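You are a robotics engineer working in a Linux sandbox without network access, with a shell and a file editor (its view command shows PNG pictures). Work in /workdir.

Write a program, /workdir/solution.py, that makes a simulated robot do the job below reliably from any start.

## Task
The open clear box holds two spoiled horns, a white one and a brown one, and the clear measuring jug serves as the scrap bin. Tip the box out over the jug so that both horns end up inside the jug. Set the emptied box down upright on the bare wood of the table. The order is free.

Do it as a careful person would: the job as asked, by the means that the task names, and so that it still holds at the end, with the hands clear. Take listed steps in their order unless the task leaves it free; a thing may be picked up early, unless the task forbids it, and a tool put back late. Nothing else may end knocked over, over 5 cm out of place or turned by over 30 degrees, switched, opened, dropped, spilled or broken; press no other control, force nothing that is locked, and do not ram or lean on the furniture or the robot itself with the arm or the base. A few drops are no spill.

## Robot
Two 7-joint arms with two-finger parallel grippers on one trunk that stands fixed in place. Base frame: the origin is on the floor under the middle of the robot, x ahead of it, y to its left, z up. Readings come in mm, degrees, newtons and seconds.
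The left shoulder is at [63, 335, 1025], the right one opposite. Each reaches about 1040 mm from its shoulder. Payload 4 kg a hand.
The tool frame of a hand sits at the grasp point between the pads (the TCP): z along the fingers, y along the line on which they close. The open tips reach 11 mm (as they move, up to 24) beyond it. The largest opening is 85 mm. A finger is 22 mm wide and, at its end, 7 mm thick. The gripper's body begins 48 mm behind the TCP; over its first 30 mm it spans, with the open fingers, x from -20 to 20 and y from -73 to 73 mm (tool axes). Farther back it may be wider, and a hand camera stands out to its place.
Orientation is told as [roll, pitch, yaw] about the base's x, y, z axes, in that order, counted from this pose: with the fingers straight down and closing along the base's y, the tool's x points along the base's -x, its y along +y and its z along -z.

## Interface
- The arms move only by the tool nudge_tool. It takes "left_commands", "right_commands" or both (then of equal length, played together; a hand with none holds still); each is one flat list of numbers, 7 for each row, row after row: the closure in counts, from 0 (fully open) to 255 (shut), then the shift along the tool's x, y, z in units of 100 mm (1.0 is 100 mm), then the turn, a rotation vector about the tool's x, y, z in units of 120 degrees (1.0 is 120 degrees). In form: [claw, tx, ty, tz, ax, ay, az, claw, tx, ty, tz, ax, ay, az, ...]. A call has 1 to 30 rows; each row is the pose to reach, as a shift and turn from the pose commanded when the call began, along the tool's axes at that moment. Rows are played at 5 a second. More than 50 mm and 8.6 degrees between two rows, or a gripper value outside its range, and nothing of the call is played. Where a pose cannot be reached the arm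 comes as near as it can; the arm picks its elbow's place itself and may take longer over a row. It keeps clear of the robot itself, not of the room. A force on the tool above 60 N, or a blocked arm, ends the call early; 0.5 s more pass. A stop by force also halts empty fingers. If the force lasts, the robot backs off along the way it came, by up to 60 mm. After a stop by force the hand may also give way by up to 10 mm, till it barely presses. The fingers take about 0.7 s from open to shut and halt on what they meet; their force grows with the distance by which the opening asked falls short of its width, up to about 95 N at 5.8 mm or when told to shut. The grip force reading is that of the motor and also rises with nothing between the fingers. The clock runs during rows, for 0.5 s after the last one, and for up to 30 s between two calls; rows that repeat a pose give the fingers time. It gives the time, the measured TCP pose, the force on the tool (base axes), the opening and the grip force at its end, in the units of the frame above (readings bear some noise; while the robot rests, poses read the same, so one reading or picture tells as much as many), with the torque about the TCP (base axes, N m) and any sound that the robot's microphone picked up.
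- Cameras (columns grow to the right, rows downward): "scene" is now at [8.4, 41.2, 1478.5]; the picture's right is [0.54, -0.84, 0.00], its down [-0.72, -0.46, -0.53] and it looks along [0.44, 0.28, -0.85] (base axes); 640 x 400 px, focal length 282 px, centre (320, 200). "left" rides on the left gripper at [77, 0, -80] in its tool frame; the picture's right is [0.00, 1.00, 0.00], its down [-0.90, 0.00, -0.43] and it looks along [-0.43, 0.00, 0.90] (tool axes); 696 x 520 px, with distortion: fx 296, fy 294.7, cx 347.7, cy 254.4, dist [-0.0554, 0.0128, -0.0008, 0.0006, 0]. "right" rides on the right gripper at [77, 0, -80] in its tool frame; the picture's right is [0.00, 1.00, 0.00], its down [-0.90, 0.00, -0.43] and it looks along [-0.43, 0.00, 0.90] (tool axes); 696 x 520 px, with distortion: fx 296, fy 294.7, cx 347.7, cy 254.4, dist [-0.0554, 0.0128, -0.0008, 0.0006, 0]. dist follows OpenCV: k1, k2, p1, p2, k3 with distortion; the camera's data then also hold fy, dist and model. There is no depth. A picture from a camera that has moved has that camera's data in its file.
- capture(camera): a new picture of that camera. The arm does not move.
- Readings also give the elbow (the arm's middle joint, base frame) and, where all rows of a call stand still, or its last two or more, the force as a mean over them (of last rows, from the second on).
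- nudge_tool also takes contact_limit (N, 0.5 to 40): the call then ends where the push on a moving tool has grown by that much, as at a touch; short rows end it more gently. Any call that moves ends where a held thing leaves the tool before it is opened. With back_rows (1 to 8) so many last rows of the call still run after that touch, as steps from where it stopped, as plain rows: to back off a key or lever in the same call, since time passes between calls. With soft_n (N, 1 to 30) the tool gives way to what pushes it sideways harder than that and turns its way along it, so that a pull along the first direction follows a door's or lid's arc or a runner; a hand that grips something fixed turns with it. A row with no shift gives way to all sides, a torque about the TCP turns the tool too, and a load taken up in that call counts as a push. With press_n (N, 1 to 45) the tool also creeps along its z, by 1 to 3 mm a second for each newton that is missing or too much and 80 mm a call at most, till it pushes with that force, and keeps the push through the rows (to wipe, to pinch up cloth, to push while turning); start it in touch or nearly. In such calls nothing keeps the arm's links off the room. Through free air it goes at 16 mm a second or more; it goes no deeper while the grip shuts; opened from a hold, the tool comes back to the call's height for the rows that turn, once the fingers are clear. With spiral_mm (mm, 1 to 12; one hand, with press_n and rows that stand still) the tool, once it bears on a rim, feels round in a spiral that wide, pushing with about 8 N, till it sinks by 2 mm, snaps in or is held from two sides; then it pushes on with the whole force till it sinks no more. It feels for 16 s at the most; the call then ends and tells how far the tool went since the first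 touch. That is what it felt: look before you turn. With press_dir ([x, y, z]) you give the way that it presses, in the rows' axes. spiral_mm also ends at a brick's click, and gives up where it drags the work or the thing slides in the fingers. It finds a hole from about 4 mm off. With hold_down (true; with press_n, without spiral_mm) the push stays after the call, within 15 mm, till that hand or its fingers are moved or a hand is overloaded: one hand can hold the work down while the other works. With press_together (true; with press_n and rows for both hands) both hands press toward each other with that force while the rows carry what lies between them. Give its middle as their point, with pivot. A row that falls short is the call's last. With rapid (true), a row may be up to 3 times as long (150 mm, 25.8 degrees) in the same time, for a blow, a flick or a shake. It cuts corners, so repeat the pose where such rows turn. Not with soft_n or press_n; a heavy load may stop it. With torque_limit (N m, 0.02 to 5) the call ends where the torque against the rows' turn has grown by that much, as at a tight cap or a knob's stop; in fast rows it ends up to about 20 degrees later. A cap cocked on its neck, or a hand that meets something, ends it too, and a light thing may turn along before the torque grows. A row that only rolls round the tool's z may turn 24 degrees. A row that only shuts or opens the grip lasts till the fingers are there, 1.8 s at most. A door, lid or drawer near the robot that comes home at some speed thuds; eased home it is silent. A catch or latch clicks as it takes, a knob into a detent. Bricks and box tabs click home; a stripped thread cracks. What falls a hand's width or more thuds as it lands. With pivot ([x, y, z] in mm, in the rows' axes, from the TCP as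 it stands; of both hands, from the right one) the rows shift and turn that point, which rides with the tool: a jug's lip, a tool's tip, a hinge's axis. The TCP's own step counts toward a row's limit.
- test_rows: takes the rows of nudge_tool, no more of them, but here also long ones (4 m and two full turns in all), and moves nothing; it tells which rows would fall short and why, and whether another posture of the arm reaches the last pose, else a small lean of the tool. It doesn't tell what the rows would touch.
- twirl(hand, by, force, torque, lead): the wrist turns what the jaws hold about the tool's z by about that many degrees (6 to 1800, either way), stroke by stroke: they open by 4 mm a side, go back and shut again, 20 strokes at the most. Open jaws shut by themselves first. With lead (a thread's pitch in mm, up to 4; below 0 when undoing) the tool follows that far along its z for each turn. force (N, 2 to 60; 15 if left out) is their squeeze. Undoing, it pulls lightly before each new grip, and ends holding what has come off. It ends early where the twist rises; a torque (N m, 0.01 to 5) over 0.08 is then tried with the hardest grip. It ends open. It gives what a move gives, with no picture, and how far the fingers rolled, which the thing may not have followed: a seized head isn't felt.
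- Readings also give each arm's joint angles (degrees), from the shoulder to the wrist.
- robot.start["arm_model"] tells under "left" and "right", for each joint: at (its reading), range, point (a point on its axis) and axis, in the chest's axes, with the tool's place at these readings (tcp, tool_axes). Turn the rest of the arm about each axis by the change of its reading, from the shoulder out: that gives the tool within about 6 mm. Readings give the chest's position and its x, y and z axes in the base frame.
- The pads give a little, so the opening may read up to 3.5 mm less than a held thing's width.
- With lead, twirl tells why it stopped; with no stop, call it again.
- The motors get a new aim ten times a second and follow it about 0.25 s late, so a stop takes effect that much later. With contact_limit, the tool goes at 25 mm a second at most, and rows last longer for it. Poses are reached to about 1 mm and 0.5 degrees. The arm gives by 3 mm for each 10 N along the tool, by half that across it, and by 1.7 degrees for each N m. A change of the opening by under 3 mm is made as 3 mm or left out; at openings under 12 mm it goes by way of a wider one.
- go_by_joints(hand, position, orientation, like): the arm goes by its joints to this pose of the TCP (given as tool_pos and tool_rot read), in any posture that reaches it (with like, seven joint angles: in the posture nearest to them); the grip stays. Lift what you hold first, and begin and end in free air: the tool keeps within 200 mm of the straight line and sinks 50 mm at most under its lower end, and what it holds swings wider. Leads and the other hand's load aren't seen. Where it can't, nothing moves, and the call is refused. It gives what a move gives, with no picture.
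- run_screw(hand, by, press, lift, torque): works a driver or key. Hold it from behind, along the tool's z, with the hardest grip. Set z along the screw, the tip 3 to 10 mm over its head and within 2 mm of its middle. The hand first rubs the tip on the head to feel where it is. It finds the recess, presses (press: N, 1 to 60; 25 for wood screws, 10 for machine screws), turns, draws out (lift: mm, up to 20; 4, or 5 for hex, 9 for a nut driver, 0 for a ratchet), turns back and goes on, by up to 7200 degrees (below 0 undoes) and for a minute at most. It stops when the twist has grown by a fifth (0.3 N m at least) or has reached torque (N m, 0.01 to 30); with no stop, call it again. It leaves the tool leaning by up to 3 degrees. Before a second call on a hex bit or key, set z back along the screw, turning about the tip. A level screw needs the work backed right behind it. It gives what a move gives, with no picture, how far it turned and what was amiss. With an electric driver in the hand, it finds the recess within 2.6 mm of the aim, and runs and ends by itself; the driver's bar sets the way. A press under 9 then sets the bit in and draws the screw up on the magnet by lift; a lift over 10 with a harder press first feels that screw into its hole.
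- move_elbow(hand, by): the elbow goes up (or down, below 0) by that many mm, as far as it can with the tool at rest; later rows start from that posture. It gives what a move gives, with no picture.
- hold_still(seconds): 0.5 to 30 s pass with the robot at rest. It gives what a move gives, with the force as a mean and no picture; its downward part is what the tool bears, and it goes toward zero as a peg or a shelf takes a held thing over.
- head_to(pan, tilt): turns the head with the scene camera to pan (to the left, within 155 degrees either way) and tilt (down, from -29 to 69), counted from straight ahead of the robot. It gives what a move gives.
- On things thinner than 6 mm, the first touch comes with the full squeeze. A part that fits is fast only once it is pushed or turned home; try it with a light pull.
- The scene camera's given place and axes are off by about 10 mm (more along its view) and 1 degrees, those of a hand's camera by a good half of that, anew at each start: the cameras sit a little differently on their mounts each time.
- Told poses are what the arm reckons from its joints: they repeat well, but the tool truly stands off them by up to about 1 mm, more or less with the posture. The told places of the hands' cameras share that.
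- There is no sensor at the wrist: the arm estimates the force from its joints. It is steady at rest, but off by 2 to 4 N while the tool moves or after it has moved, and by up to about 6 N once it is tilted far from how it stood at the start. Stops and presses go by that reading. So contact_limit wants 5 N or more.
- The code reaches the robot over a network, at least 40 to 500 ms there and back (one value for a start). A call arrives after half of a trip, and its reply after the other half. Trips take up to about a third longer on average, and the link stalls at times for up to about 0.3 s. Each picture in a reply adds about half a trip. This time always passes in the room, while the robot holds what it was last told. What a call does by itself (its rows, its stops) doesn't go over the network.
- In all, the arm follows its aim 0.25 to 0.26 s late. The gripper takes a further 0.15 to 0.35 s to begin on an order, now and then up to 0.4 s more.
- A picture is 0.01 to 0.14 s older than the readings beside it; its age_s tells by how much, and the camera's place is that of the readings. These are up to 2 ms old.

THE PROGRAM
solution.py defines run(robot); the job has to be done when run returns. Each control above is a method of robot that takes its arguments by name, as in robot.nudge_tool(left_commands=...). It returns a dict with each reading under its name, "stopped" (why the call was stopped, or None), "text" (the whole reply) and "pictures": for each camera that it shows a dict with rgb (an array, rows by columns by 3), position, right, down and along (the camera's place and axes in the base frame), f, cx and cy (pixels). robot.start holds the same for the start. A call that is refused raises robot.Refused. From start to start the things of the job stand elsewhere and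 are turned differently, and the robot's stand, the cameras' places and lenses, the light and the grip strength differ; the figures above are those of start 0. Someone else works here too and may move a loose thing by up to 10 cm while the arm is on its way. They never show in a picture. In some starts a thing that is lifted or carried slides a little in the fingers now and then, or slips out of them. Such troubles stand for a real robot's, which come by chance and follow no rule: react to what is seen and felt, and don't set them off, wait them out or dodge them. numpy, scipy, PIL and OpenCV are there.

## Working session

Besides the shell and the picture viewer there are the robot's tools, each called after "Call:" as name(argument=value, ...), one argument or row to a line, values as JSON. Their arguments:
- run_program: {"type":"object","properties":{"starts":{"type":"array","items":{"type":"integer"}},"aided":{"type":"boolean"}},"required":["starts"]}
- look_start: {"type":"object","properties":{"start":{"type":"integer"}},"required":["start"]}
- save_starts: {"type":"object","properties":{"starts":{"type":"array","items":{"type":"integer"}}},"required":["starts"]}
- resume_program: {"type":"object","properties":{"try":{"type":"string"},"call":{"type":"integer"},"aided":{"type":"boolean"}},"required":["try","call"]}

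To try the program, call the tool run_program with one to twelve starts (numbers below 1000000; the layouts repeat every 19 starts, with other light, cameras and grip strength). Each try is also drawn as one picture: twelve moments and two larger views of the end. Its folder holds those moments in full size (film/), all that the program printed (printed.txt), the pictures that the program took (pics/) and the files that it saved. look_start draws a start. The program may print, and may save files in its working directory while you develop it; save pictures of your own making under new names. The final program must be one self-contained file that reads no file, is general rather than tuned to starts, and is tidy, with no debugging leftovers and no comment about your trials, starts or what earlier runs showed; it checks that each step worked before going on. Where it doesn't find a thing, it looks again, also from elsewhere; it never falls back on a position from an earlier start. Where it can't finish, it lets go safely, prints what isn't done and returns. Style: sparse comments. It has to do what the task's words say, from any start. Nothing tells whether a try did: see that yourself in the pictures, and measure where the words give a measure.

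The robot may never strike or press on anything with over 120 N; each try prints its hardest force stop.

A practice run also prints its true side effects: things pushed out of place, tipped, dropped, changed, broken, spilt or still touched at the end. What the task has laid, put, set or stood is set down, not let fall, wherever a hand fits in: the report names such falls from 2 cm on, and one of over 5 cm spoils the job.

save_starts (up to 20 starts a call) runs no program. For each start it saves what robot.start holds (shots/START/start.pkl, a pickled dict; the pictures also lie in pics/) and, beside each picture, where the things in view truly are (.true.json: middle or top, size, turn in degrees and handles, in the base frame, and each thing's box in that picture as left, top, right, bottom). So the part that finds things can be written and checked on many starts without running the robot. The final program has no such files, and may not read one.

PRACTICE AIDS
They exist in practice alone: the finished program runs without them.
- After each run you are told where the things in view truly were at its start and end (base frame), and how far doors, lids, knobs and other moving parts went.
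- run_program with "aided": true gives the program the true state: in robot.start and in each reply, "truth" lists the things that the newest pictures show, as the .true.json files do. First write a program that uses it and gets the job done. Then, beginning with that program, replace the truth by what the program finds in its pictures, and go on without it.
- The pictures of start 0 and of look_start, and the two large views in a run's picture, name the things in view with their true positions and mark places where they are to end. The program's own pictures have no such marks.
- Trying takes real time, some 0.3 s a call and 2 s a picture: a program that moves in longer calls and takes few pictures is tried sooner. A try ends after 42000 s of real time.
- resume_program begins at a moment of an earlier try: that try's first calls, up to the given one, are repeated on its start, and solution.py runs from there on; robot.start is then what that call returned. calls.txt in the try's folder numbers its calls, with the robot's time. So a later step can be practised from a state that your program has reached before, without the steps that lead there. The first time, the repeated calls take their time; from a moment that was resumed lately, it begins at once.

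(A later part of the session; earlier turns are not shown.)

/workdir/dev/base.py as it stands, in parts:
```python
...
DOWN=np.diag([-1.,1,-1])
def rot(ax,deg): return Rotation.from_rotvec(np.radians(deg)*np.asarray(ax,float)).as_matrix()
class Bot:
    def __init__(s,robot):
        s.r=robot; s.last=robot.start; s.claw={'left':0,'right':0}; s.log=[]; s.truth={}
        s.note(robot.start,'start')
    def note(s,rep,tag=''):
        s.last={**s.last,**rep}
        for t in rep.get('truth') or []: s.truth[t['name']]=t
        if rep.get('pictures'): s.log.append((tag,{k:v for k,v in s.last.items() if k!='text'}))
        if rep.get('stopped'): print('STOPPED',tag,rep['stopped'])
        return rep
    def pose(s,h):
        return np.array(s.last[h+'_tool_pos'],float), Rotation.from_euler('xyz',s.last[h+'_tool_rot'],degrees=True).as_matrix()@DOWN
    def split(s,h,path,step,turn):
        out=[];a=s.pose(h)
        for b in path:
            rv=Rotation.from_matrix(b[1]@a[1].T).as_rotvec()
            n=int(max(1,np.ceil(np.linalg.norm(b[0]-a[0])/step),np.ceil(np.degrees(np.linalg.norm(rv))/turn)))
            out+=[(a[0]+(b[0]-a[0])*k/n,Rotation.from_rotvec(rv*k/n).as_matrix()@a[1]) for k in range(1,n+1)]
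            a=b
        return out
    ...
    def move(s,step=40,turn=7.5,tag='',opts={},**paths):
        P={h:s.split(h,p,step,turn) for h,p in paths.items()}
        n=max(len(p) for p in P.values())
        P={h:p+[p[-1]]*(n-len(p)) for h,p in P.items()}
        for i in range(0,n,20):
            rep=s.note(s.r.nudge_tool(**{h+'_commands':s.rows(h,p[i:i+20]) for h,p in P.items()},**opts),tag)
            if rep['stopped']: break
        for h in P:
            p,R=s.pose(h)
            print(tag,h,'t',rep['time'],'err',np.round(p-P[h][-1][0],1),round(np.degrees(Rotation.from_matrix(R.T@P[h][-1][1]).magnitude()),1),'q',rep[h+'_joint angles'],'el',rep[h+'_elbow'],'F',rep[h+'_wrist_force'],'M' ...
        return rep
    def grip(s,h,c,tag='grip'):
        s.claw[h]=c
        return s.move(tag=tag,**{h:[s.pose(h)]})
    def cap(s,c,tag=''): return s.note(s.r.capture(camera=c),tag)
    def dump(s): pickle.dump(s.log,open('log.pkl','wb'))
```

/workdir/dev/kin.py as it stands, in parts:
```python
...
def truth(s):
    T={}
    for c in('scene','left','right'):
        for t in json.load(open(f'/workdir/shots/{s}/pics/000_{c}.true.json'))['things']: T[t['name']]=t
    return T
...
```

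```bash
cd /workdir; ls runs/003_start0 runs/003_start0/pics; grep -v "^left_\|^right_\|^chest\|^head" runs/003_start0/printed.txt | cut -c1-260 | head -32
```

```text
runs/003_start0:
calls.txt
film
film.png
log.pkl
pics
printed.txt
solution.py

runs/003_start0/pics:
000_left.json
000_left.png
000_right.json
000_right.png
000_scene.json
000_scene.png
002_left.json
002_left.png
006_left.json
006_left.png
008_left.json
008_left.png
011_left.json
011_left.png
016_left.json
016_left.png
019_left.json
019_left.png
020_scene.json
020_scene.png
022_left.json
022_left.png
026_left.json
026_left.png
027_scene.json
027_scene.png
031_left.json
031_left.png
032_right.json
032_right.png
034_left.json
034_left.png
035_right.json
035_right.png
038_left.json
038_left.png
039_right.json
039_right.png
042_left.json
042_left.png
043_right.json
043_right.png
045_left.json
045_left.png
046_right.json
046_right.png
047_scene.json
047_scene.png
054_left.json
054_left.png
059_left.json
059_left.png
aside right t 3.4 err [0.8 1.9 0.8] 0.1 q [-58.1, 37.3, -79.0, 60.0, 38.6, 107.3, 175.2] el [183.0, -548.0, 1362.9] F [-0.6, 0.1, 1.2] M [0.11, -0.18, 0.06] w 85.1 0.1 [] []
aside left t 3.4 err [-0.6  0.8 -0.1] 0.1 q [20.5, 32.6, 2.4, 42.7, -1.3, 104.8, 161.2] el [273.9, 256.1, 1379.2] F [-0.8, -0.3, 0.9] M [-0.02, -0.16, 0.08] w 85.1 0.1 [] []
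time: 3.4
left joints allow a turn about the tool's z of: [20.0, -360.0]
right joints allow a turn about the tool's z of: [360.0, -10.0]
dict_keys(['stopped', 'text', 'time', 'left_tool_pos', 'left_tool_rot', 'left_wrist_force', 'left_moment', 'left_grip_width', 'left_grasp_force', 'left_joint angles', 'left_elbow', 'right_tool_pos', 'right_tool_rot', 'right_wrist_force', 'right_moment', 'right
flip left t 10.8 err [0.  0.  0.2] 0.5 q [62.6, 15.7, 39.7, 85.1, 3.0, 55.4, -27.4] el [119.9, 229.1, 1429.0] F [0.0, -2.1, 1.4] M [0.16, 0.09, 0.31] w 85.1 0.0 [] []
over left t 13.6 err [ 0.6  0.1 -1.8] 0.4 q [66.4, 49.3, 37.1, 49.5, -1.8, 69.9, -44.5] el [195.2, 37.9, 1296.0] F [1.5, 1.9, 1.5] M [-0.49, 0.39, -0.17] w 85.1 0.1 [] []
pre left t 15.9 err [-0.5 -0.1  0.3] 0.3 q [74.7, 52.8, 38.5, 68.4, -2.8, 51.4, -51.8] el [156.0, 6.0, 1276.2] F [0.0, 0.5, 1.5] M [-0.2, -0.07, 0.03] w 85.1 0.1 [] []
grip left t 19.9 err [0. 0. 0.] 0.0 q [74.6, 52.8, 38.5, 68.4, -2.8, 51.4, -51.7] el [156.0, 6.0, 1276.2] F [0.2, 0.3, 1.3] M [-0.17, -0.05, 0.03] w 35.2 0.1 [] []
in left t 24.4 err [-0.4 -0.6  0. ] 0.3 q [68.5, 60.5, 35.6, 66.2, -4.6, 44.7, -50.5] el [200.9, -9.9, 1229.0] F [0.0, -0.3, 2.4] M [-0.15, 0.11, 0.0] w 35.2 0.1 [] []
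grip left t 26.7 err [0.1 0.1 0.2] 0.1 q [68.5, 60.5, 35.6, 66.1, -4.5, 44.9, -50.5] el [200.9, -9.9, 1229.0] F [-0.2, 0.0, 2.8] M [-0.12, 0.12, 0.0] w 7.1 93.4 [] []
lift left t 29.1 err [-0.2 -0.3 -0.2] 0.2 q [68.7, 58.1, 36.0, 65.6, -3.9, 47.1, -49.9] el [196.0, -1.9, 1244.0] F [1.9, 0.0, -0.2] M [-0.19, 0.29, 0.16] w 7.1 93.7 [] []
time: 31.5
carry left t 34.6 err [0.  0.7 0.6] 0.6 q [78.2, 23.0, 36.2, 103.8, 7.7, 33.0, -30.7] el [100.9, 167.0, 1410.0] F [-0.2, -0.5, 0.3] M [-0.01, 0.01, 0.05] w 7.1 94.4 [] []
watch right t 39.0 err [-0.3 -2.3 -0.3] 0.3 q [-35.0, 50.4, -81.1, 66.0, 12.9, 93.3, 149.9] el [316.0, -521.9, 1298.2] F [0.0, 2.2, -0.3] M [-0.06, -0.01, 0.19] w 85.1 0.0 [] []
tip45 left t 43.5 err [ 0.4 -0.3  0.5] 0.4 q [28.7, 10.3, 14.3, 110.5, -61.6, 44.2, 34.4] el [130.0, 298.2, 1438.9] F [-1.5, -2.3, -1.0] M [0.3, -0.14, 0.36] w 7.1 94.3 [] []
[]
{'left horn': ([510.0, 95.0, 960.0], 55), 'measuring jug': ([519.0, 154.0, 832.0], 0), 'painted horn': ([526.0, 75.0, 974.0], 58), 'food box': ([497.0, 51.0, 996.0], 45), 'lid': ([586.0, -603.0, 768.0], 0), 'white bowl': ([848.0, 44.0, 793.0], 0), 'green bowl'
tip75 left t 47.8 err [-0.   0.  -0.2] 0.1 q [5.2, 24.3, 15.8, 113.1, -83.7, 80.0, 56.5] el [234.9, 319.9, 1407.0] F [-2.9, -2.0, -1.2] M [0.32, -0.05, 0.57] w 7.1 94.5 [] []
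[]
{'left horn': ([511.0, 98.0, 948.0], 85), 'measuring jug': ([519.0, 154.0, 832.0], 0), 'painted horn': ([530.0, 87.0, 967.0], 89), 'food box': ([506.0, 77.0, 1002.0], 76), 'lid': ([586.0, -603.0, 768.0], 0), 'white bowl': ([848.0, 44.0, 793.0], 0), 'green bowl
tip100 left t 51.7 err [ 0.2  0.1 -0.1] 0.1 q [-9.5, 43.2, 10.6, 109.7, -88.5, 102.9, 60.8] el [344.0, 382.8, 1331.0] F [-5.9, -1.1, -2.2] M [0.08, 0.01, 1.02] w 7.1 94.1 [] []
['heard: thud, thud']
{'left horn': ([536.0, 155.0, 776.0], 103), 'measuring jug': ([518.0, 153.0, 832.0], 0), 'painted horn': ([506.0, 132.0, 775.0], 103), 'food box': ([518.0, 109.0, 1002.0], 100), 'lid': ([586.0, -603.0, 768.0], 0), 'white bowl': ([848.0, 44.0, 793.0], 0), 'gree
tip115 left t 54.9 err [-0.4  0.1  0. ] 0.2 q [-22.8, 54.6, -5.0, 105.9, -86.3, 104.5, 59.5] el [374.0, 467.9, 1268.9] F [-4.0, -3.6, -2.2] M [-0.03, 0.13, 0.87] w 7.1 93.5 [] []
[]
{'left horn': ([536.0, 155.0, 776.0], 103), 'measuring jug': ([518.0, 153.0, 832.0], 0), 'painted horn': ([506.0, 132.0, 775.0], 103), 'food box': ([525.0, 131.0, 1003.0], 116), 'lid': ([586.0, -603.0, 768.0], 0), 'white bowl': ([848.0, 44.0, 793.0], 0), 'gree
tip130 left t 58.0 err [ 0.1 -0.3 -0.2] 0.2 q [-32.8, 68.3, -19.3, 101.4, -82.9, 102.8, 56.6] el [384.9, 546.2, 1181.9] F [-5.2, -2.5, -0.9] M [0.17, 0.35, 0.83] w 7.1 94.6 [] []
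[]
{'left horn': ([536.0, 155.0, 776.0], 103), 'measuring jug': ([518.0, 153.0, 832.0], 0), 'painted horn': ([506.0, 132.0, 775.0], 103), 'food box': ([533.0, 151.0, 998.0], 130), 'lid': ([586.0, -603.0, 768.0], 0), 'white bowl': ([848.0, 44.0, 793.0], 0), 'green
aside right t 62.9 err [-0.8  1.2 -0.8] 0.3 q [-58.7, 37.6, -79.7, 60.5, 38.8, 107.2, 174.7] el [182.0, -551.2, 1362.0] F [-0.4, 0.3, 0.7] M [-0.05, -0.1, 0.0] w 85.1 0.0 [] []
```

View /workdir/runs/003_start0/film.png

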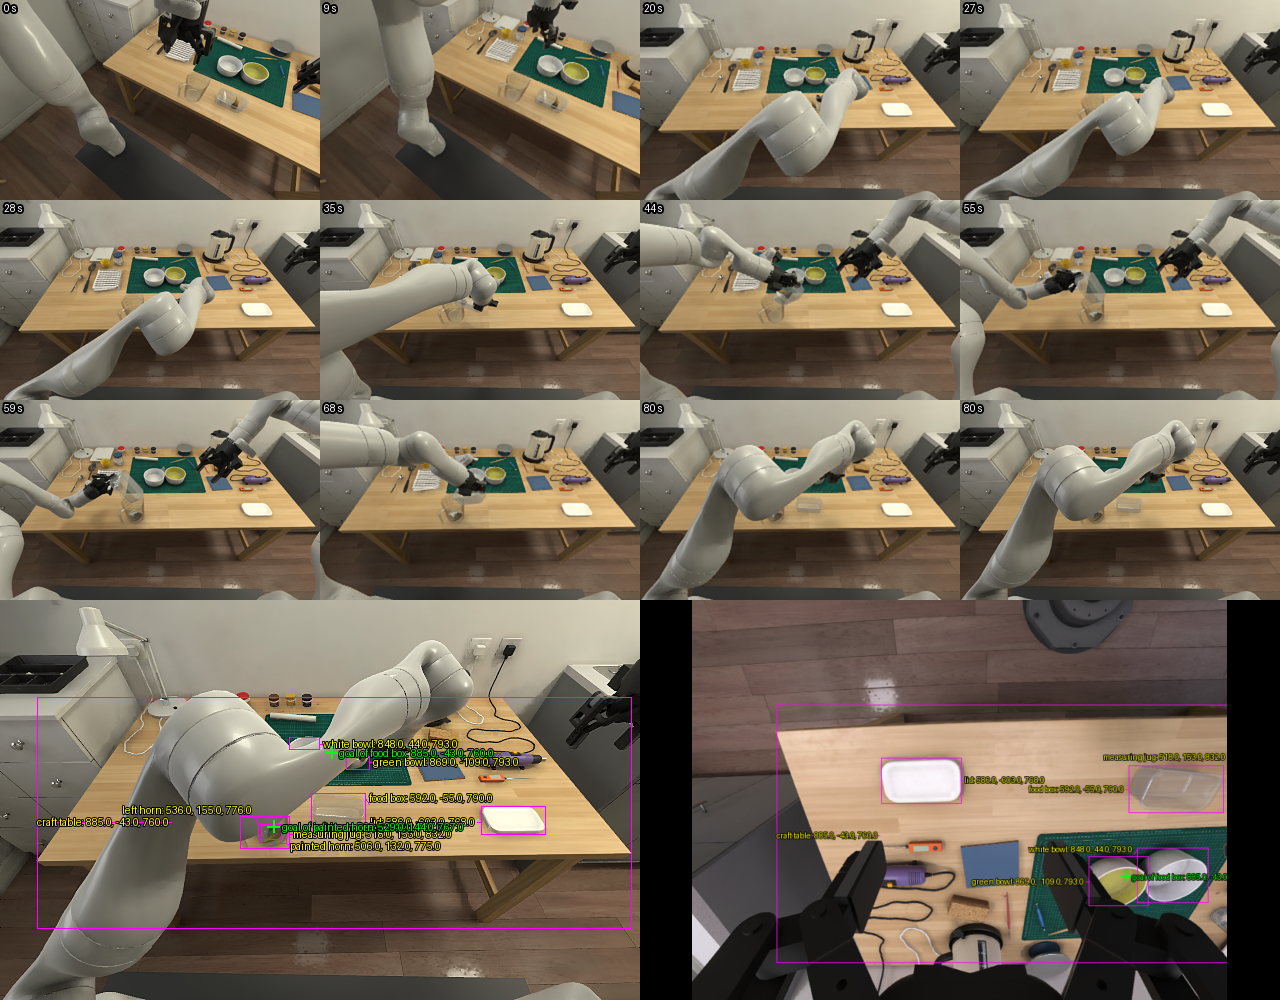

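```bash
cd /workdir; cat > dev/mont.py <<'E'
import sys
from PIL import Image,ImageDraw
out=sys.argv[1];cols=int(sys.argv[2]);sc=float(sys.argv[3]);fs=sys.argv[4:]
w,h=int(696*sc),int(520*sc)
M=Image.new('RGB',(w*cols,h*((len(fs)+cols-1)//cols)))
for i,f in enumerate(fs):
    m=Image.open(f).convert('RGB');m=m.resize((int(m.width*sc),int(m.height*sc)),Image.LANCZOS)
    ImageDraw.Draw(m).text((3,3),'/'.join(f.split('/')[-3::2]),fill=(255,255,0));M.paste(m,((i%cols)*w,(i//cols)*h))
M.save(out)
E
cd runs/003_start0/pics; python3 /workdir/dev/mont.py /tmp/a.png 3 0.9 002_left.png 006_left.png 008_left.png 011_left.png 016_left.png 022_left.png 026_left.png 045_left.png 046_right.png
```

```text
(no output)
```

View /tmp/a.png

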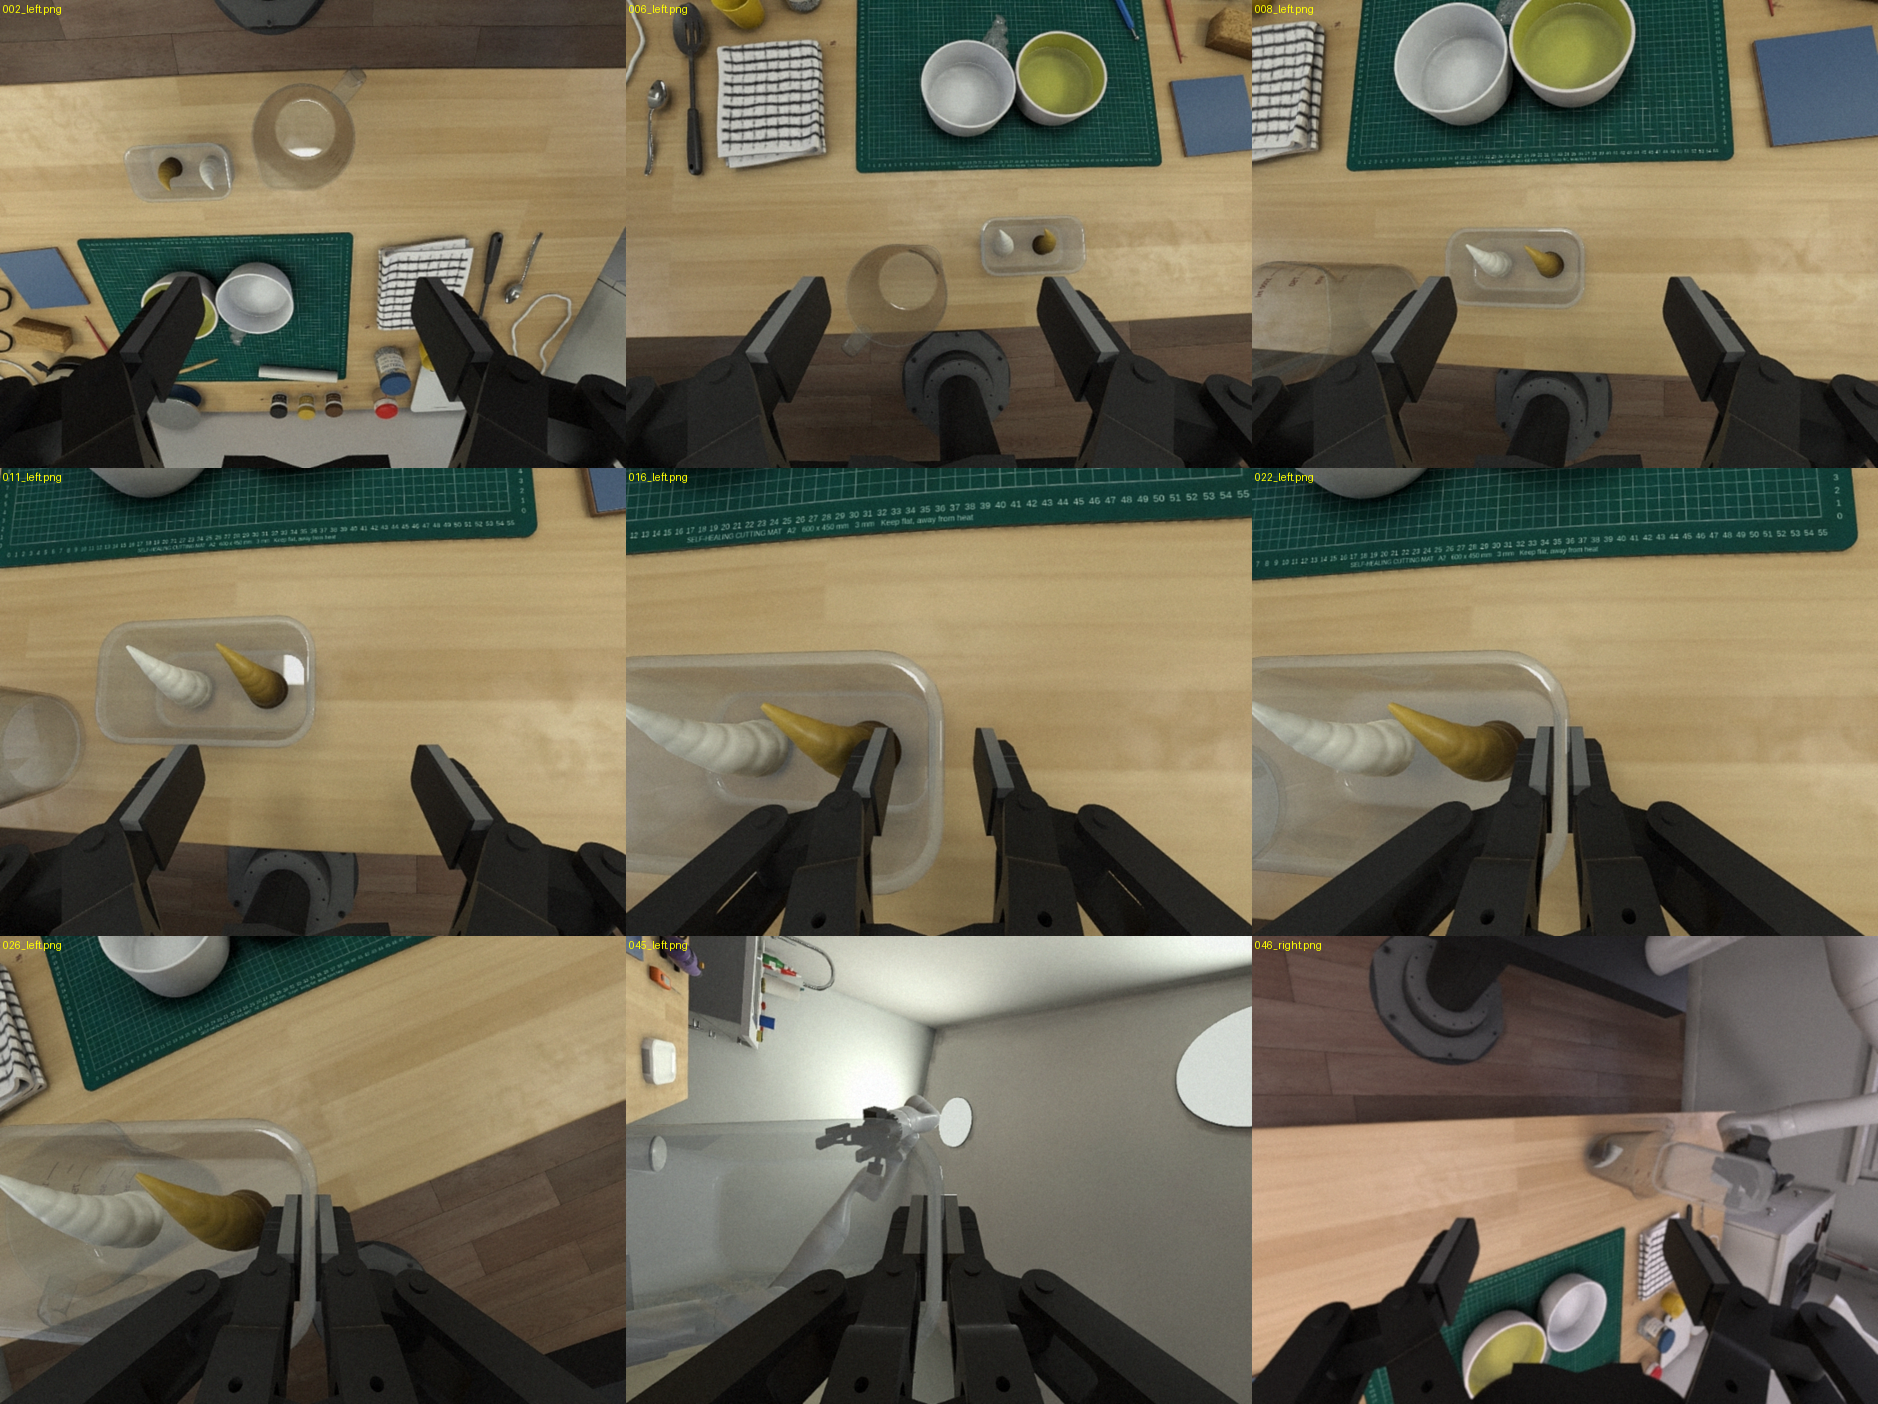

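```bash
cd /workdir; python3 - <<'E'
s=open('dev/base.py').read()
s=s.replace("""        for t in rep.get('truth') or []: s.truth[t['name']]=t
""","""        for t in rep.get('truth') or []:
            o=s.truth.get(t['name'])
            if o and 'centre' in t and not (s.held and t['name'] in('food box','left horn','painted horn')) and np.linalg.norm(np.subtract(o['centre'],t['centre']))>4: print('!MOVED',tag,s.last['time'],t['name'],o['centre'],o['yaw'],'->',t['centre'],t['yaw'],'L',s.last['left_tool_pos'],'R',s.last['right_tool_pos'])
            s.truth[t['name']]=t
            if s.held and t['name']=='food box':
                p,R=s.pose('left');rel=R.T@(np.array(t['centre'])-p)
                if s.rel is None or np.linalg.norm(rel-s.rel)>2.5: print('!INHAND',tag,s.last['time'],rel.round(),t['yaw'],t['tilt'],s.last['left_grip_width']);s.rel=rel
        if 'heard' in rep.get('text',''): print('!HEARD',tag,[l for l in rep['text'].split('\\n') if 'heard' in l],rep.get('heard'))
""").replace("s.truth={}","s.truth={}; s.held=False; s.rel=None").replace("'STOPPED'","'!STOPPED'")
s=s.replace("s.log.append((tag,{k:v for k,v in s.last.items() if k!='text'}))","s.log.append((tag,{**{k:v for k,v in s.last.items() if k not in('text','arm_model')},'all':dict(s.truth)}))")
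s=s.replace("""        for h in P:
            p,R""","""        for h in P:
            if np.linalg.norm(s.pose(h)[0]-P[h][-1][0])>5: print('!SHORT',tag,h,np.round(s.pose(h)[0]-P[h][-1][0]))
            p,R""")
open('dev/base.py','w').write(s)
E
cat > dev/exp2.py <<'E'
def hold(lip,az,th,lean=30,depth=3):
    Rb=rot(Z,az)@rot(Y,th)
    Rt=rot(Y,-6)@rot(X,-lean)@rot(Z,90)@DOWN
    return lip+Rb@np.array([-158,2,-depth]),Rb@Rt
def aim(cam,target,up):
    al=target-cam;al=al/np.linalg.norm(al);r=np.cross(al,up);r/=np.linalg.norm(r);d=np.cross(al,r)
    C=np.array([[0,1,0],[-.903,0,-.43],[-.43,0,.903]]).T
    R=Rotation.from_matrix(np.c_[r,d,al]@C.T).as_matrix()
    return cam-R@np.array([77,0,-80.]),R
def run(robot):
    b=Bot(robot)
    try: job(b,robot)
    finally: b.dump()
def job(b,robot):
    def boxpose():
        box=b.truth['food box'];bc=np.array(box['centre']);bc[2]=box['foot_top_z'][1]
        az=box['yaw']%180;return bc+rot(Z,az)[:,0]*81,az
    def jugpos():
        jug=b.truth['measuring jug'];ja=np.radians(jug['yaw']);jc=np.array(jug['centre'])-15*np.array([np.cos(ja),np.sin(ja),0]);jc[2]=jug['foot_top_z'][1];return jc
    V=lambda *a:np.array(a,float)
    park=(V(470,-560,1160),rot(Z,20)@DOWN)
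    b.note(robot.head_to(pan=10,tilt=50),'head')
    b.move(right=[park],left=[(V(520,260,1160),DOWN)],tag='aside');b.cap('left','v1');b.cap('right','v1')
    b.move(left=[(V(540,60,1160),rot(Z,90)@DOWN)],tag='v2');b.cap('left','v2')
    F=lambda l:rot(Y,-l)@rot(Z,180)@DOWN
    b.move(left=[(V(520,-30,1130),F(15))],tag='v3');b.cap('left','v3')
    b.move(left=[(V(520,250,1130),F(10))],tag='v4');b.cap('left','v4')
    jc=jugpos()
    b.move(left=[(V(max(jc[0]-60,470),jc[1]+60,jc[2]+130),F(5))],tag='j1');b.cap('left','j1')
    b.move(left=[(V(max(jc[0]-60,470),jc[1]-120,jc[2]+130),F(5))],tag='j2');b.cap('left','j2')
    for k in range(3):
        lip,az=boxpose();p,R=hold(lip,az,0)
        b.move(left=[(p+Z*200,R)],tag='over');b.cap('left','over')
        if np.linalg.norm(boxpose()[0]-lip)>5: continue
        b.claw['left']=160
        b.move(left=[(p-R[:,2]*80,R)],tag='pre');b.cap('left','pre')
        if np.linalg.norm(boxpose()[0]-lip)>5: continue
        b.move(left=[(p,R)],step=15,tag='in',opts=dict(contact_limit=8));b.cap('left','in')
        if np.linalg.norm(boxpose()[0]-lip)<5: break
    b.grip('left',255);b.held=True;b.cap('left','shut')
    b.move(left=[(p+Z*30,R)],step=15,tag='lift');b.cap('left','lift')
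    d=rot(Z,70)[:,0];jc=jugpos()
    def pour(th): return hold(jc-20*d+Z*(12+max(0,61*np.cos(np.radians(th)))),70,th)
    b.move(left=[(p+Z*(pour(0)[0][2]-p[2]),R)],step=30,tag='up');b.cap('left','up')
    b.move(left=[pour(0)],step=30,tag='carry');b.cap('left','carry')
    b.move(right=[aim(jc+[60,-370,220],jc-Z*110,Z)],tag='watch');b.cap('right','watch')
    jc=jugpos()
    for a,c in((0,45),(45,80),(80,100),(100,115),(115,130)):
        rep=b.move(left=[pour(t) for t in np.arange(a+2.5,c+1,2.5)],tag=f'tip{c}')
        if c in(45,130): b.cap('right',f'tip{c}');b.cap('scene',f'tip{c}')
        if c==45: b.cap('left','tip45');jc=jugpos()
    b.move(right=[park],tag='aside')
    b.move(left=[pour(t) for t in np.arange(125,-1,-5)],tag='back');b.cap('left','back')
    b.move(left=[(p+Z*(pour(0)[0][2]-p[2]),R),(p+Z*20,R)],step=30,tag='return');b.cap('left','return')
    b.move(left=[(p-Z*5,R)],step=4,tag='down',opts=dict(contact_limit=6))
    b.grip('left',160);b.cap('left','open')
    b.held=False
    b.move(left=[(p-R[:,2]*80,R)],tag='out');b.cap('left','out')
    b.claw['left']=0
    b.move(left=[(p+Z*200,R)],tag='out2');b.cap('left','out2')
    b.move(left=[(V(max(jc[0]-60,470),jc[1],jc[2]+130),F(5))],tag='j3');b.cap('left','j3')
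E
cat dev/base.py dev/exp2.py > solution.py
```

```text
(no output)
```

Call:
run_program(
  starts=[1,2,3,4,5,6,7,8,9,10,11,18],
  aided=true,
)

```text
start 1: the program ran to its end; ended at 86 s after 55 calls; force stops 0; side effects: none; picture: runs/004_start1/film.png
truly, at the start (base frame, mm): left horn middle [579.0, -99.0, 791.0], turned -89.0 degrees; measuring jug middle [558.0, 191.0, 828.0], turned -52.0 degrees; painted horn middle [579.0, -168.0, 792.0], turned -89.0 degrees; food box middle [575.0, -135.0, 786.0], turned -89.0 degrees; craft table top [871.0, -130.0, 756.0], turned -89.0 degrees
truly, at the end (base frame, mm): left horn middle [566.0, 203.0, 771.0], turned 29.0 degrees; measuring jug middle [557.0, 192.0, 828.0], turned -54.0 degrees; painted horn middle [532.0, 187.0, 780.0], turned -156.0 degrees; food box middle [577.0, -131.0, 786.0], turned -90.0 degrees; craft table top [871.0, -130.0, 756.0], turned -89.0 degrees
9.7, 68.8, 100.5] el [380.0, -548.9, 1190.0] F [0.8, -2.1, 1.1] M [-0.27, -0.06, 0.26] w 85.1 0.1 [] []
tip45 left t 50.1 err [-0.1  1.4  0.1] 0.3 q [21.1, 11.8, 17.9, 110.0, -62.6, 52.8, 42.9] el [144.0, 303.9, 1436.2] F [-0.7, 0.7, 0.2] M [-0.06, 0.06, -0.21] w 7.2 23.6 [] []
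tip80 left t 54.5 err [ 0.4 -0.4  0.5] 0.2 q [-3.5, 31.9, 18.6, 106.8, -81.1, 92.7, 57.5] el [283.1, 348.9, 1381.1] F [3.5, 0.1, 1.4] M [0.46, 0.11, -0.59] w 7.2 23.6 [] []
!HEARD tip100 ['heard: thud, thud'] thud, thud
tip100 left t 56.8 err [-0.   0.1 -0.2] 0.2 q [-17.4, 46.3, 8.3, 101.8, -83.6, 105.0, 57.1] el [349.0, 426.0, 1315.0] F [3.6, 0.4, 2.9] M [0.7, -0.09, -0.66] w 7.2 23.9 [] []
tip115 left t 58.7 err [-0.4 -0.2 -0.9] 0.4 q [-29.7, 57.5, -7.2, 97.5, -81.9, 105.3, 52.9] el [365.0, 509.9, 1252.0] F [3.5, 1.7, 2.5] M [0.72, -0.09, -0.53] w 7.2 23.8 [] []
tip130 left t 60.8 err [0.1 0.3 0.1] 0.3 q [-38.7, 70.9, -21.3, 92.7, -79.0, 103.7, 48.2] el [366.1, 583.1, 1165.1] F [4.9, 1.2, 2.5] M [0.48, -0.25, -0.74] w 7.2 24.1 [] []
!SHORT aside right [ 68. 236. -71.]
aside right t 64.1 err [ 68.4 236.3 -71. ] 62.7 q [-31.1, 55.3, -57.2, 40.9, 4.1, 117.6, 137.4] el [348.9, -515.0, 1269.0] F [0.7, 0.7, 0.3] M [-0.15, -0.11, 0.17] w 85.1 0.0 [] []
back left t 70.7 err [-0.   0.9 -0.2] 0.4 q [52.9, 17.8, 10.9, 109.0, 26.6, 30.6, -41.9] el [143.2, 229.9, 1425.1] F [-1.5, 0.6, -1.4] M [-0.16, -0.19, -0.25] w 7.2 23.4 [] []
return left t 74.6 err [-0.6 -1.2  1.1] 0.4 q [62.7, 64.7, 14.5, 45.4, 18.0, 60.1, -64.8] el [240.0, -6.1, 1202.9] F [-0.2, -0.5, -0.9] M [-0.02, 0.04, -0.03] w 7.2 23.9 [] []
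down left t 77.0 err [-0.   0.6  0.8] 0.4 q [62.3, 66.7, 14.3, 45.4, 17.7, 58.8, -65.2] el [244.9, -10.0, 1190.0] F [-0.2, 0.8, 2.1] M [0.0, 0.03, -0.28] w 7.2 23.9 [] []
!INHAND grip 78.5 [-11. -78.  28.] -90.0 0 31.9
grip left t 78.5 err [ 0.1  0.  -1.3] 0.1 q [62.3, 66.8, 14.3, 45.5, 17.7, 58.6, -65.2] el [245.2, -10.0, 1189.1] F [0.2, 0.7, -0.3] M [-0.14, -0.01, -0.19] w 31.9 0.1 [] []
out left t 80.1 err [-0.4  0.4 -0.2] 0.4 q [66.1, 59.1, 14.6, 48.8, 18.0, 63.2, -65.7] el [212.0, 1.9, 1239.9] F [-0.1, -0.2, -1.0] M [0.06, -0.15, -0.12] w 31.9 0.1 [] []
out2 left t 81.9 err [ 0.2 -0.2 -0.6] 0.2 q [60.0, 60.4, 13.5, 21.1, 16.0, 86.3, -53.1] el [247.9, 15.1, 1230.9] F [-1.6, 0.1, 0.9] M [0.0, -0.1, -0.1] w 85.1 0.0 [] []
j3 left t 85.5 err [-0.3  0.2  0.6] 0.1 q [23.4, 16.3, 8.0, 90.2, -0.9, 68.7, -15.4] el [171.0, 287.9, 1427.9] F [-1.2, -0.1, -0.4] M [-0.05, -0.25, -0.08] w 85.1 0.0 [] []

start 2: the program ran to its end; ended at 108 s after 55 calls; force stops 0; side effects: none; picture: runs/004_start2/film.png
truly, at the start (base frame, mm): left horn middle [590.0, -103.0, 796.0], turned -91.0 degrees; measuring jug middle [588.0, 216.0, 834.0], turned -62.0 degrees; painted horn middle [589.0, -172.0, 797.0], turned -91.0 degrees; food box middle [586.0, -139.0, 792.0], turned -91.0 degrees; craft table top [882.0, -146.0, 761.0], turned -91.0 degrees
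truly, at the end (base frame, mm): left horn middle [602.0, 224.0, 776.0], turned -77.0 degrees; measuring jug middle [589.0, 219.0, 834.0], turned -63.0 degrees; painted horn middle [572.0, 248.0, 777.0], turned 128.0 degrees; food box middle [587.0, -139.0, 792.0], turned -92.0 degrees; craft table top [882.0, -146.0, 761.0], turned -91.0 degrees; green bowl middle [865.0, -212.0, 795.0], turned -91.0 degrees; checked tea towel middle [869.0, 288.0, 773.0], its own corners [[757.0, 375.0, 764.0], [754.0, 365.0, 770.0], [749.0, 358.0, 776.0], [768.0, 377.0, 779.0]], 26% lying open
rr [ 0.5 -1.  -0.4] 0.2 q [-6.5, 35.1, 18.0, 99.0, -80.4, 94.9, 53.7] el [300.9, 363.0, 1368.0] F [-4.0, -0.3, -2.7] M [-0.18, -0.24, 0.52] w 7.6 53.6 [] []
!HEARD tip100 ['heard: thud'] thud
tip100 left t 70.0 err [0.2 0.7 0.6] 0.1 q [-20.7, 48.8, 5.7, 93.0, -83.3, 105.1, 50.7] el [354.0, 447.0, 1301.9] F [-3.4, 0.4, -1.8] M [-0.09, -0.15, 0.55] w 7.6 53.8 [] []
tip115 left t 72.3 err [-0.   0.1 -0.2] 0.0 q [-31.9, 59.8, -9.8, 88.3, -81.5, 105.0, 45.7] el [365.1, 527.2, 1237.0] F [-2.3, -1.3, -1.5] M [-0.06, -0.13, 0.33] w 7.6 52.9 [] []
!INHAND tip130 74.5 [-19. -71.  35.] 71.0 134 7.6
tip130 left t 74.5 err [-0.8 -0.3  0.3] 0.3 q [-40.3, 72.7, -24.1, 84.5, -78.7, 102.7, 40.4] el [361.9, 593.9, 1153.2] F [-2.1, -0.4, -2.0] M [-0.09, 0.01, 0.35] w 7.6 53.6 [] []
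!SHORT aside right [ 93. 273. -74.]
aside right t 79.1 err [ 93.4 272.9 -73.9] 68.4 q [-25.9, 57.9, -53.3, 35.6, -1.1, 117.5, 131.6] el [375.1, -491.1, 1252.1] F [-2.5, 1.0, -2.5] M [-0.01, 0.13, -0.12] w 85.3 0.1 [] []
!INHAND back 84.1 [-16. -73.  34.] -111.0 32 7.1
back left t 87.0 err [-0.3  1.4 -1.2] 0.1 q [45.6, 18.0, 9.5, 107.9, 22.9, 28.7, -33.5] el [156.0, 239.8, 1425.0] F [-0.1, -1.6, -0.8] M [0.11, -0.12, 0.11] w 7.1 53.4 [] []
return left t 91.8 err [0.  0.1 0.7] 0.4 q [61.8, 64.9, 14.4, 43.8, 17.3, 60.2, -61.3] el [245.1, -3.9, 1202.0] F [-0.1, -2.0, -0.5] M [0.23, -0.03, 0.07] w 7.1 53.8 [] []
!INHAND down 95.2 [-14. -74.  32.] -91.0 1 7.1
!STOPPED down stopped in row 7 (left hand): the force on the tool changed by as much as was asked; the commanded pose now lies on the row's line, as far along as the tool got
!SHORT down left [-0.  0.  5.]
down left t 95.2 err [-0.3  0.3  5.3] 0.7 q [61.7, 66.8, 14.3, 43.2, 17.0, 59.8, -62.0] el [248.9, -7.9, 1188.9] F [-0.7, -0.4, 0.2] M [-0.05, -0.07, 0.02] w 7.1 54.0 [] []
grip left t 96.8 err [0.2 0.6 0.6] 0.7 q [61.7, 66.1, 14.4, 44.5, 17.0, 58.6, -62.3] el [248.0, -6.8, 1194.0] F [-1.0, -1.0, 0.6] M [0.1, -0.17, -0.01] w 31.9 0.0 [] []
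out left t 99.0 err [-0.  -0.   0.3] 0.1 q [65.4, 59.4, 14.7, 46.8, 17.3, 63.9, -62.7] el [216.0, 2.0, 1238.0] F [-0.7, -2.1, 0.7] M [0.26, -0.13, 0.08] w 31.9 0.0 [] []
out2 left t 101.7 err [-0.2 -0.1 -0.4] 0.1 q [59.0, 61.5, 13.4, 17.4, 15.1, 87.3, -50.1] el [256.0, 15.1, 1224.1] F [-0.8, -0.9, -0.7] M [0.14, -0.33, 0.06] w 85.3 0.0 [] []
j3 left t 106.8 err [-1.2 -1.5  1.2] 0.3 q [18.9, 19.3, 8.1, 84.9, -1.6, 71.1, -11.2] el [194.0, 289.8, 1422.0] F [-0.5, 0.1, -1.0] M [-0.03, -0.18, 0.11] w 85.3 0.1 [] []

start 3: the program ran to its end; ended at 77 s after 55 calls; force stops 0; side effects: none; picture: runs/004_start3/film.png
truly, at the start (base frame, mm): left horn middle [601.0, -23.0, 803.0], turned -85.0 degrees; measuring jug middle [536.0, 189.0, 841.0], turned -76.0 degrees; painted horn middle [607.0, -92.0, 804.0], turned -85.0 degrees; food box middle [600.0, -58.0, 799.0], turned -85.0 degrees; craft table top [895.0, -31.0, 768.0], turned -85.0 degrees
truly, at the end (base frame, mm): left horn middle [534.0, 189.0, 783.0], turned 29.0 degrees; measuring jug middle [537.0, 190.0, 841.0], turned -77.0 degrees; painted horn middle [542.0, 230.0, 783.0], turned -2.0 degrees; food box middle [601.0, -57.0, 799.0], turned -85.0 degrees; lid middle [631.0, -608.0, 777.0], turned -85.0 degrees
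0.35, -0.09, 0.21] w 85.3 0.1 [] []
tip45 left t 44.6 err [ 0.8  0.  -0.1] 0.4 q [31.0, 9.1, 28.1, 111.0, -61.3, 54.1, 40.4] el [122.9, 299.0, 1440.0] F [-1.7, 0.1, -1.8] M [-0.18, -0.06, -0.04] w 7.3 24.5 [] []
tip80 left t 48.5 err [-0.5  0.1  0.5] 0.2 q [3.7, 30.4, 29.8, 109.6, -82.1, 98.2, 58.1] el [275.3, 322.0, 1386.0] F [-2.3, 0.2, -2.8] M [-0.49, 0.15, -0.02] w 7.3 24.8 [] []
tip100 left t 50.7 err [ 0.7  0.7 -0.5] 0.5 q [-15.4, 44.3, 12.5, 104.6, -83.8, 108.3, 58.1] el [343.1, 414.1, 1325.0] F [-2.9, 0.6, -2.2] M [-0.59, 0.09, 0.15] w 7.3 25.2 [] []
tip115 left t 52.5 err [-0.3 -0.  -0.2] 0.2 q [-27.9, 54.7, -3.0, 100.8, -82.6, 108.7, 54.4] el [361.0, 495.1, 1268.1] F [-2.1, 0.5, -2.9] M [-0.5, 0.26, -0.09] w 7.3 25.0 [] []
tip130 left t 54.3 err [-0.5 -0.9  0. ] 0.4 q [-37.4, 67.7, -17.4, 96.6, -80.0, 106.9, 50.3] el [365.0, 571.0, 1186.1] F [-1.8, -0.9, -2.3] M [-0.59, 0.38, -0.1] w 7.3 24.6 [] []
!SHORT aside right [ 60. 237. -65.]
aside right t 57.1 err [ 60.  237.  -64.6] 62.6 q [-32.0, 54.3, -58.0, 42.6, 3.8, 117.5, 136.8] el [343.0, -517.0, 1274.9] F [1.7, -0.8, 0.2] M [0.14, 0.04, 0.32] w 85.3 0.0 [] []
back left t 63.5 err [-0.2  0.  -0.3] 0.3 q [51.3, 15.3, 6.4, 110.0, 29.6, 32.9, -45.6] el [134.1, 245.9, 1431.0] F [0.7, 0.9, -0.1] M [-0.3, 0.4, -0.23] w 7.3 24.9 [] []
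return left t 66.9 err [-0.5  0.7 -0.5] 0.1 q [57.1, 58.2, 12.3, 57.7, 21.7, 54.3, -66.3] el [258.9, 32.1, 1246.0] F [0.9, 0.7, -0.8] M [-0.15, 0.37, -0.32] w 7.3 25.0 [] []
!STOPPED down stopped in row 7 (left hand): the force on the tool changed by as much as was asked; the commanded pose now lies on the row's line, as far along as the tool got
down left t 69.4 err [0.5 0.4 4.4] 0.5 q [57.2, 59.9, 12.5, 57.8, 21.7, 52.9, -67.0] el [261.8, 27.0, 1234.8] F [-0.3, 0.2, 0.5] M [-0.02, 0.21, -0.04] w 7.3 24.7 [] []
grip left t 70.6 err [0.  0.1 0. ] 0.5 q [57.1, 59.6, 12.5, 58.4, 21.6, 52.2, -67.2] el [261.9, 28.0, 1237.0] F [0.1, -0.6, 0.5] M [0.05, 0.24, -0.13] w 32.1 0.2 [] []
out left t 72.0 err [-0.7 -0.3 -0.3] 0.3 q [61.0, 53.0, 12.6, 59.3, 21.5, 59.1, -67.2] el [227.9, 38.0, 1277.0] F [0.7, 0.8, 0.1] M [-0.11, 0.33, -0.27] w 32.1 0.0 [] []
out2 left t 74.0 err [0.3 0.2 0.6] 0.2 q [55.5, 50.7, 11.1, 39.1, 19.1, 77.5, -54.8] el [249.0, 64.0, 1289.9] F [1.0, 1.0, 1.4] M [-0.17, 0.44, -0.35] w 85.3 0.0 [] []
j3 left t 76.8 err [-1.4 -0.1  0.6] 0.4 q [22.5, 13.5, 5.7, 91.6, 0.1, 69.8, -17.2] el [153.9, 297.1, 1433.9] F [-0.2, -1.5, 0.3] M [0.17, 0.0, 0.21] w 85.3 0.1 [] []

start 4: the program ran to its end; ended at 95 s after 55 calls; force stops 0; side effects: none; picture: runs/004_start4/film.png
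truly, at the start (base frame, mm): left horn middle [539.0, 0.0, 800.0], turned -85.0 degrees; measuring jug middle [435.0, 175.0, 837.0], turned 104.0 degrees; painted horn middle [545.0, -69.0, 801.0], turned -85.0 degrees; food box middle [538.0, -35.0, 795.0], turned -85.0 degrees; craft table top [833.0, -9.0, 765.0], turned -85.0 degrees
truly, at the end (base frame, mm): left horn middle [433.0, 184.0, 779.0], turned 63.0 degrees; measuring jug middle [436.0, 175.0, 837.0], turned 103.0 degrees; painted horn middle [441.0, 149.0, 780.0], turned -69.0 degrees; food box middle [539.0, -36.0, 795.0], turned -85.0 degrees; craft table top [833.0, -9.0, 765.0], turned -85.0 degrees; lid middle [566.0, -585.0, 773.0], turned -85.0 degrees; white bowl middle [792.0, 81.0, 798.0], turned -85.0 degrees
0.8, -6.3, 58.3, 124.4, -53.2, 34.8, 26.8] el [62.0, 371.9, 1444.0] F [-1.3, -0.5, -2.0] M [0.0, -0.22, 0.34] w 7.2 58.0 [] []
tip80 left t 58.4 err [ 0.3 -0.3 -0.3] 0.2 q [29.4, 27.9, 59.5, 128.5, -82.7, 106.8, 68.0] el [240.1, 238.0, 1393.9] F [-0.8, -1.5, -0.9] M [0.15, -0.01, 0.77] w 7.2 57.3 [] []
!HEARD tip100 ['heard: thud, thud'] thud, thud
tip100 left t 60.9 err [0.2 0.6 0.2] 0.1 q [-0.2, 40.9, 32.6, 125.5, -81.4, 117.4, 74.1] el [338.1, 337.0, 1341.1] F [-2.6, -0.4, -0.1] M [0.09, -0.01, 1.09] w 7.2 57.4 [] []
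tip115 left t 63.0 err [-0.1  0.4  0.1] 0.4 q [-17.5, 51.3, 12.2, 121.3, -79.1, 117.5, 74.4] el [372.1, 434.1, 1287.0] F [-2.6, 1.4, 0.8] M [0.22, 0.13, 0.99] w 7.2 57.3 [] []
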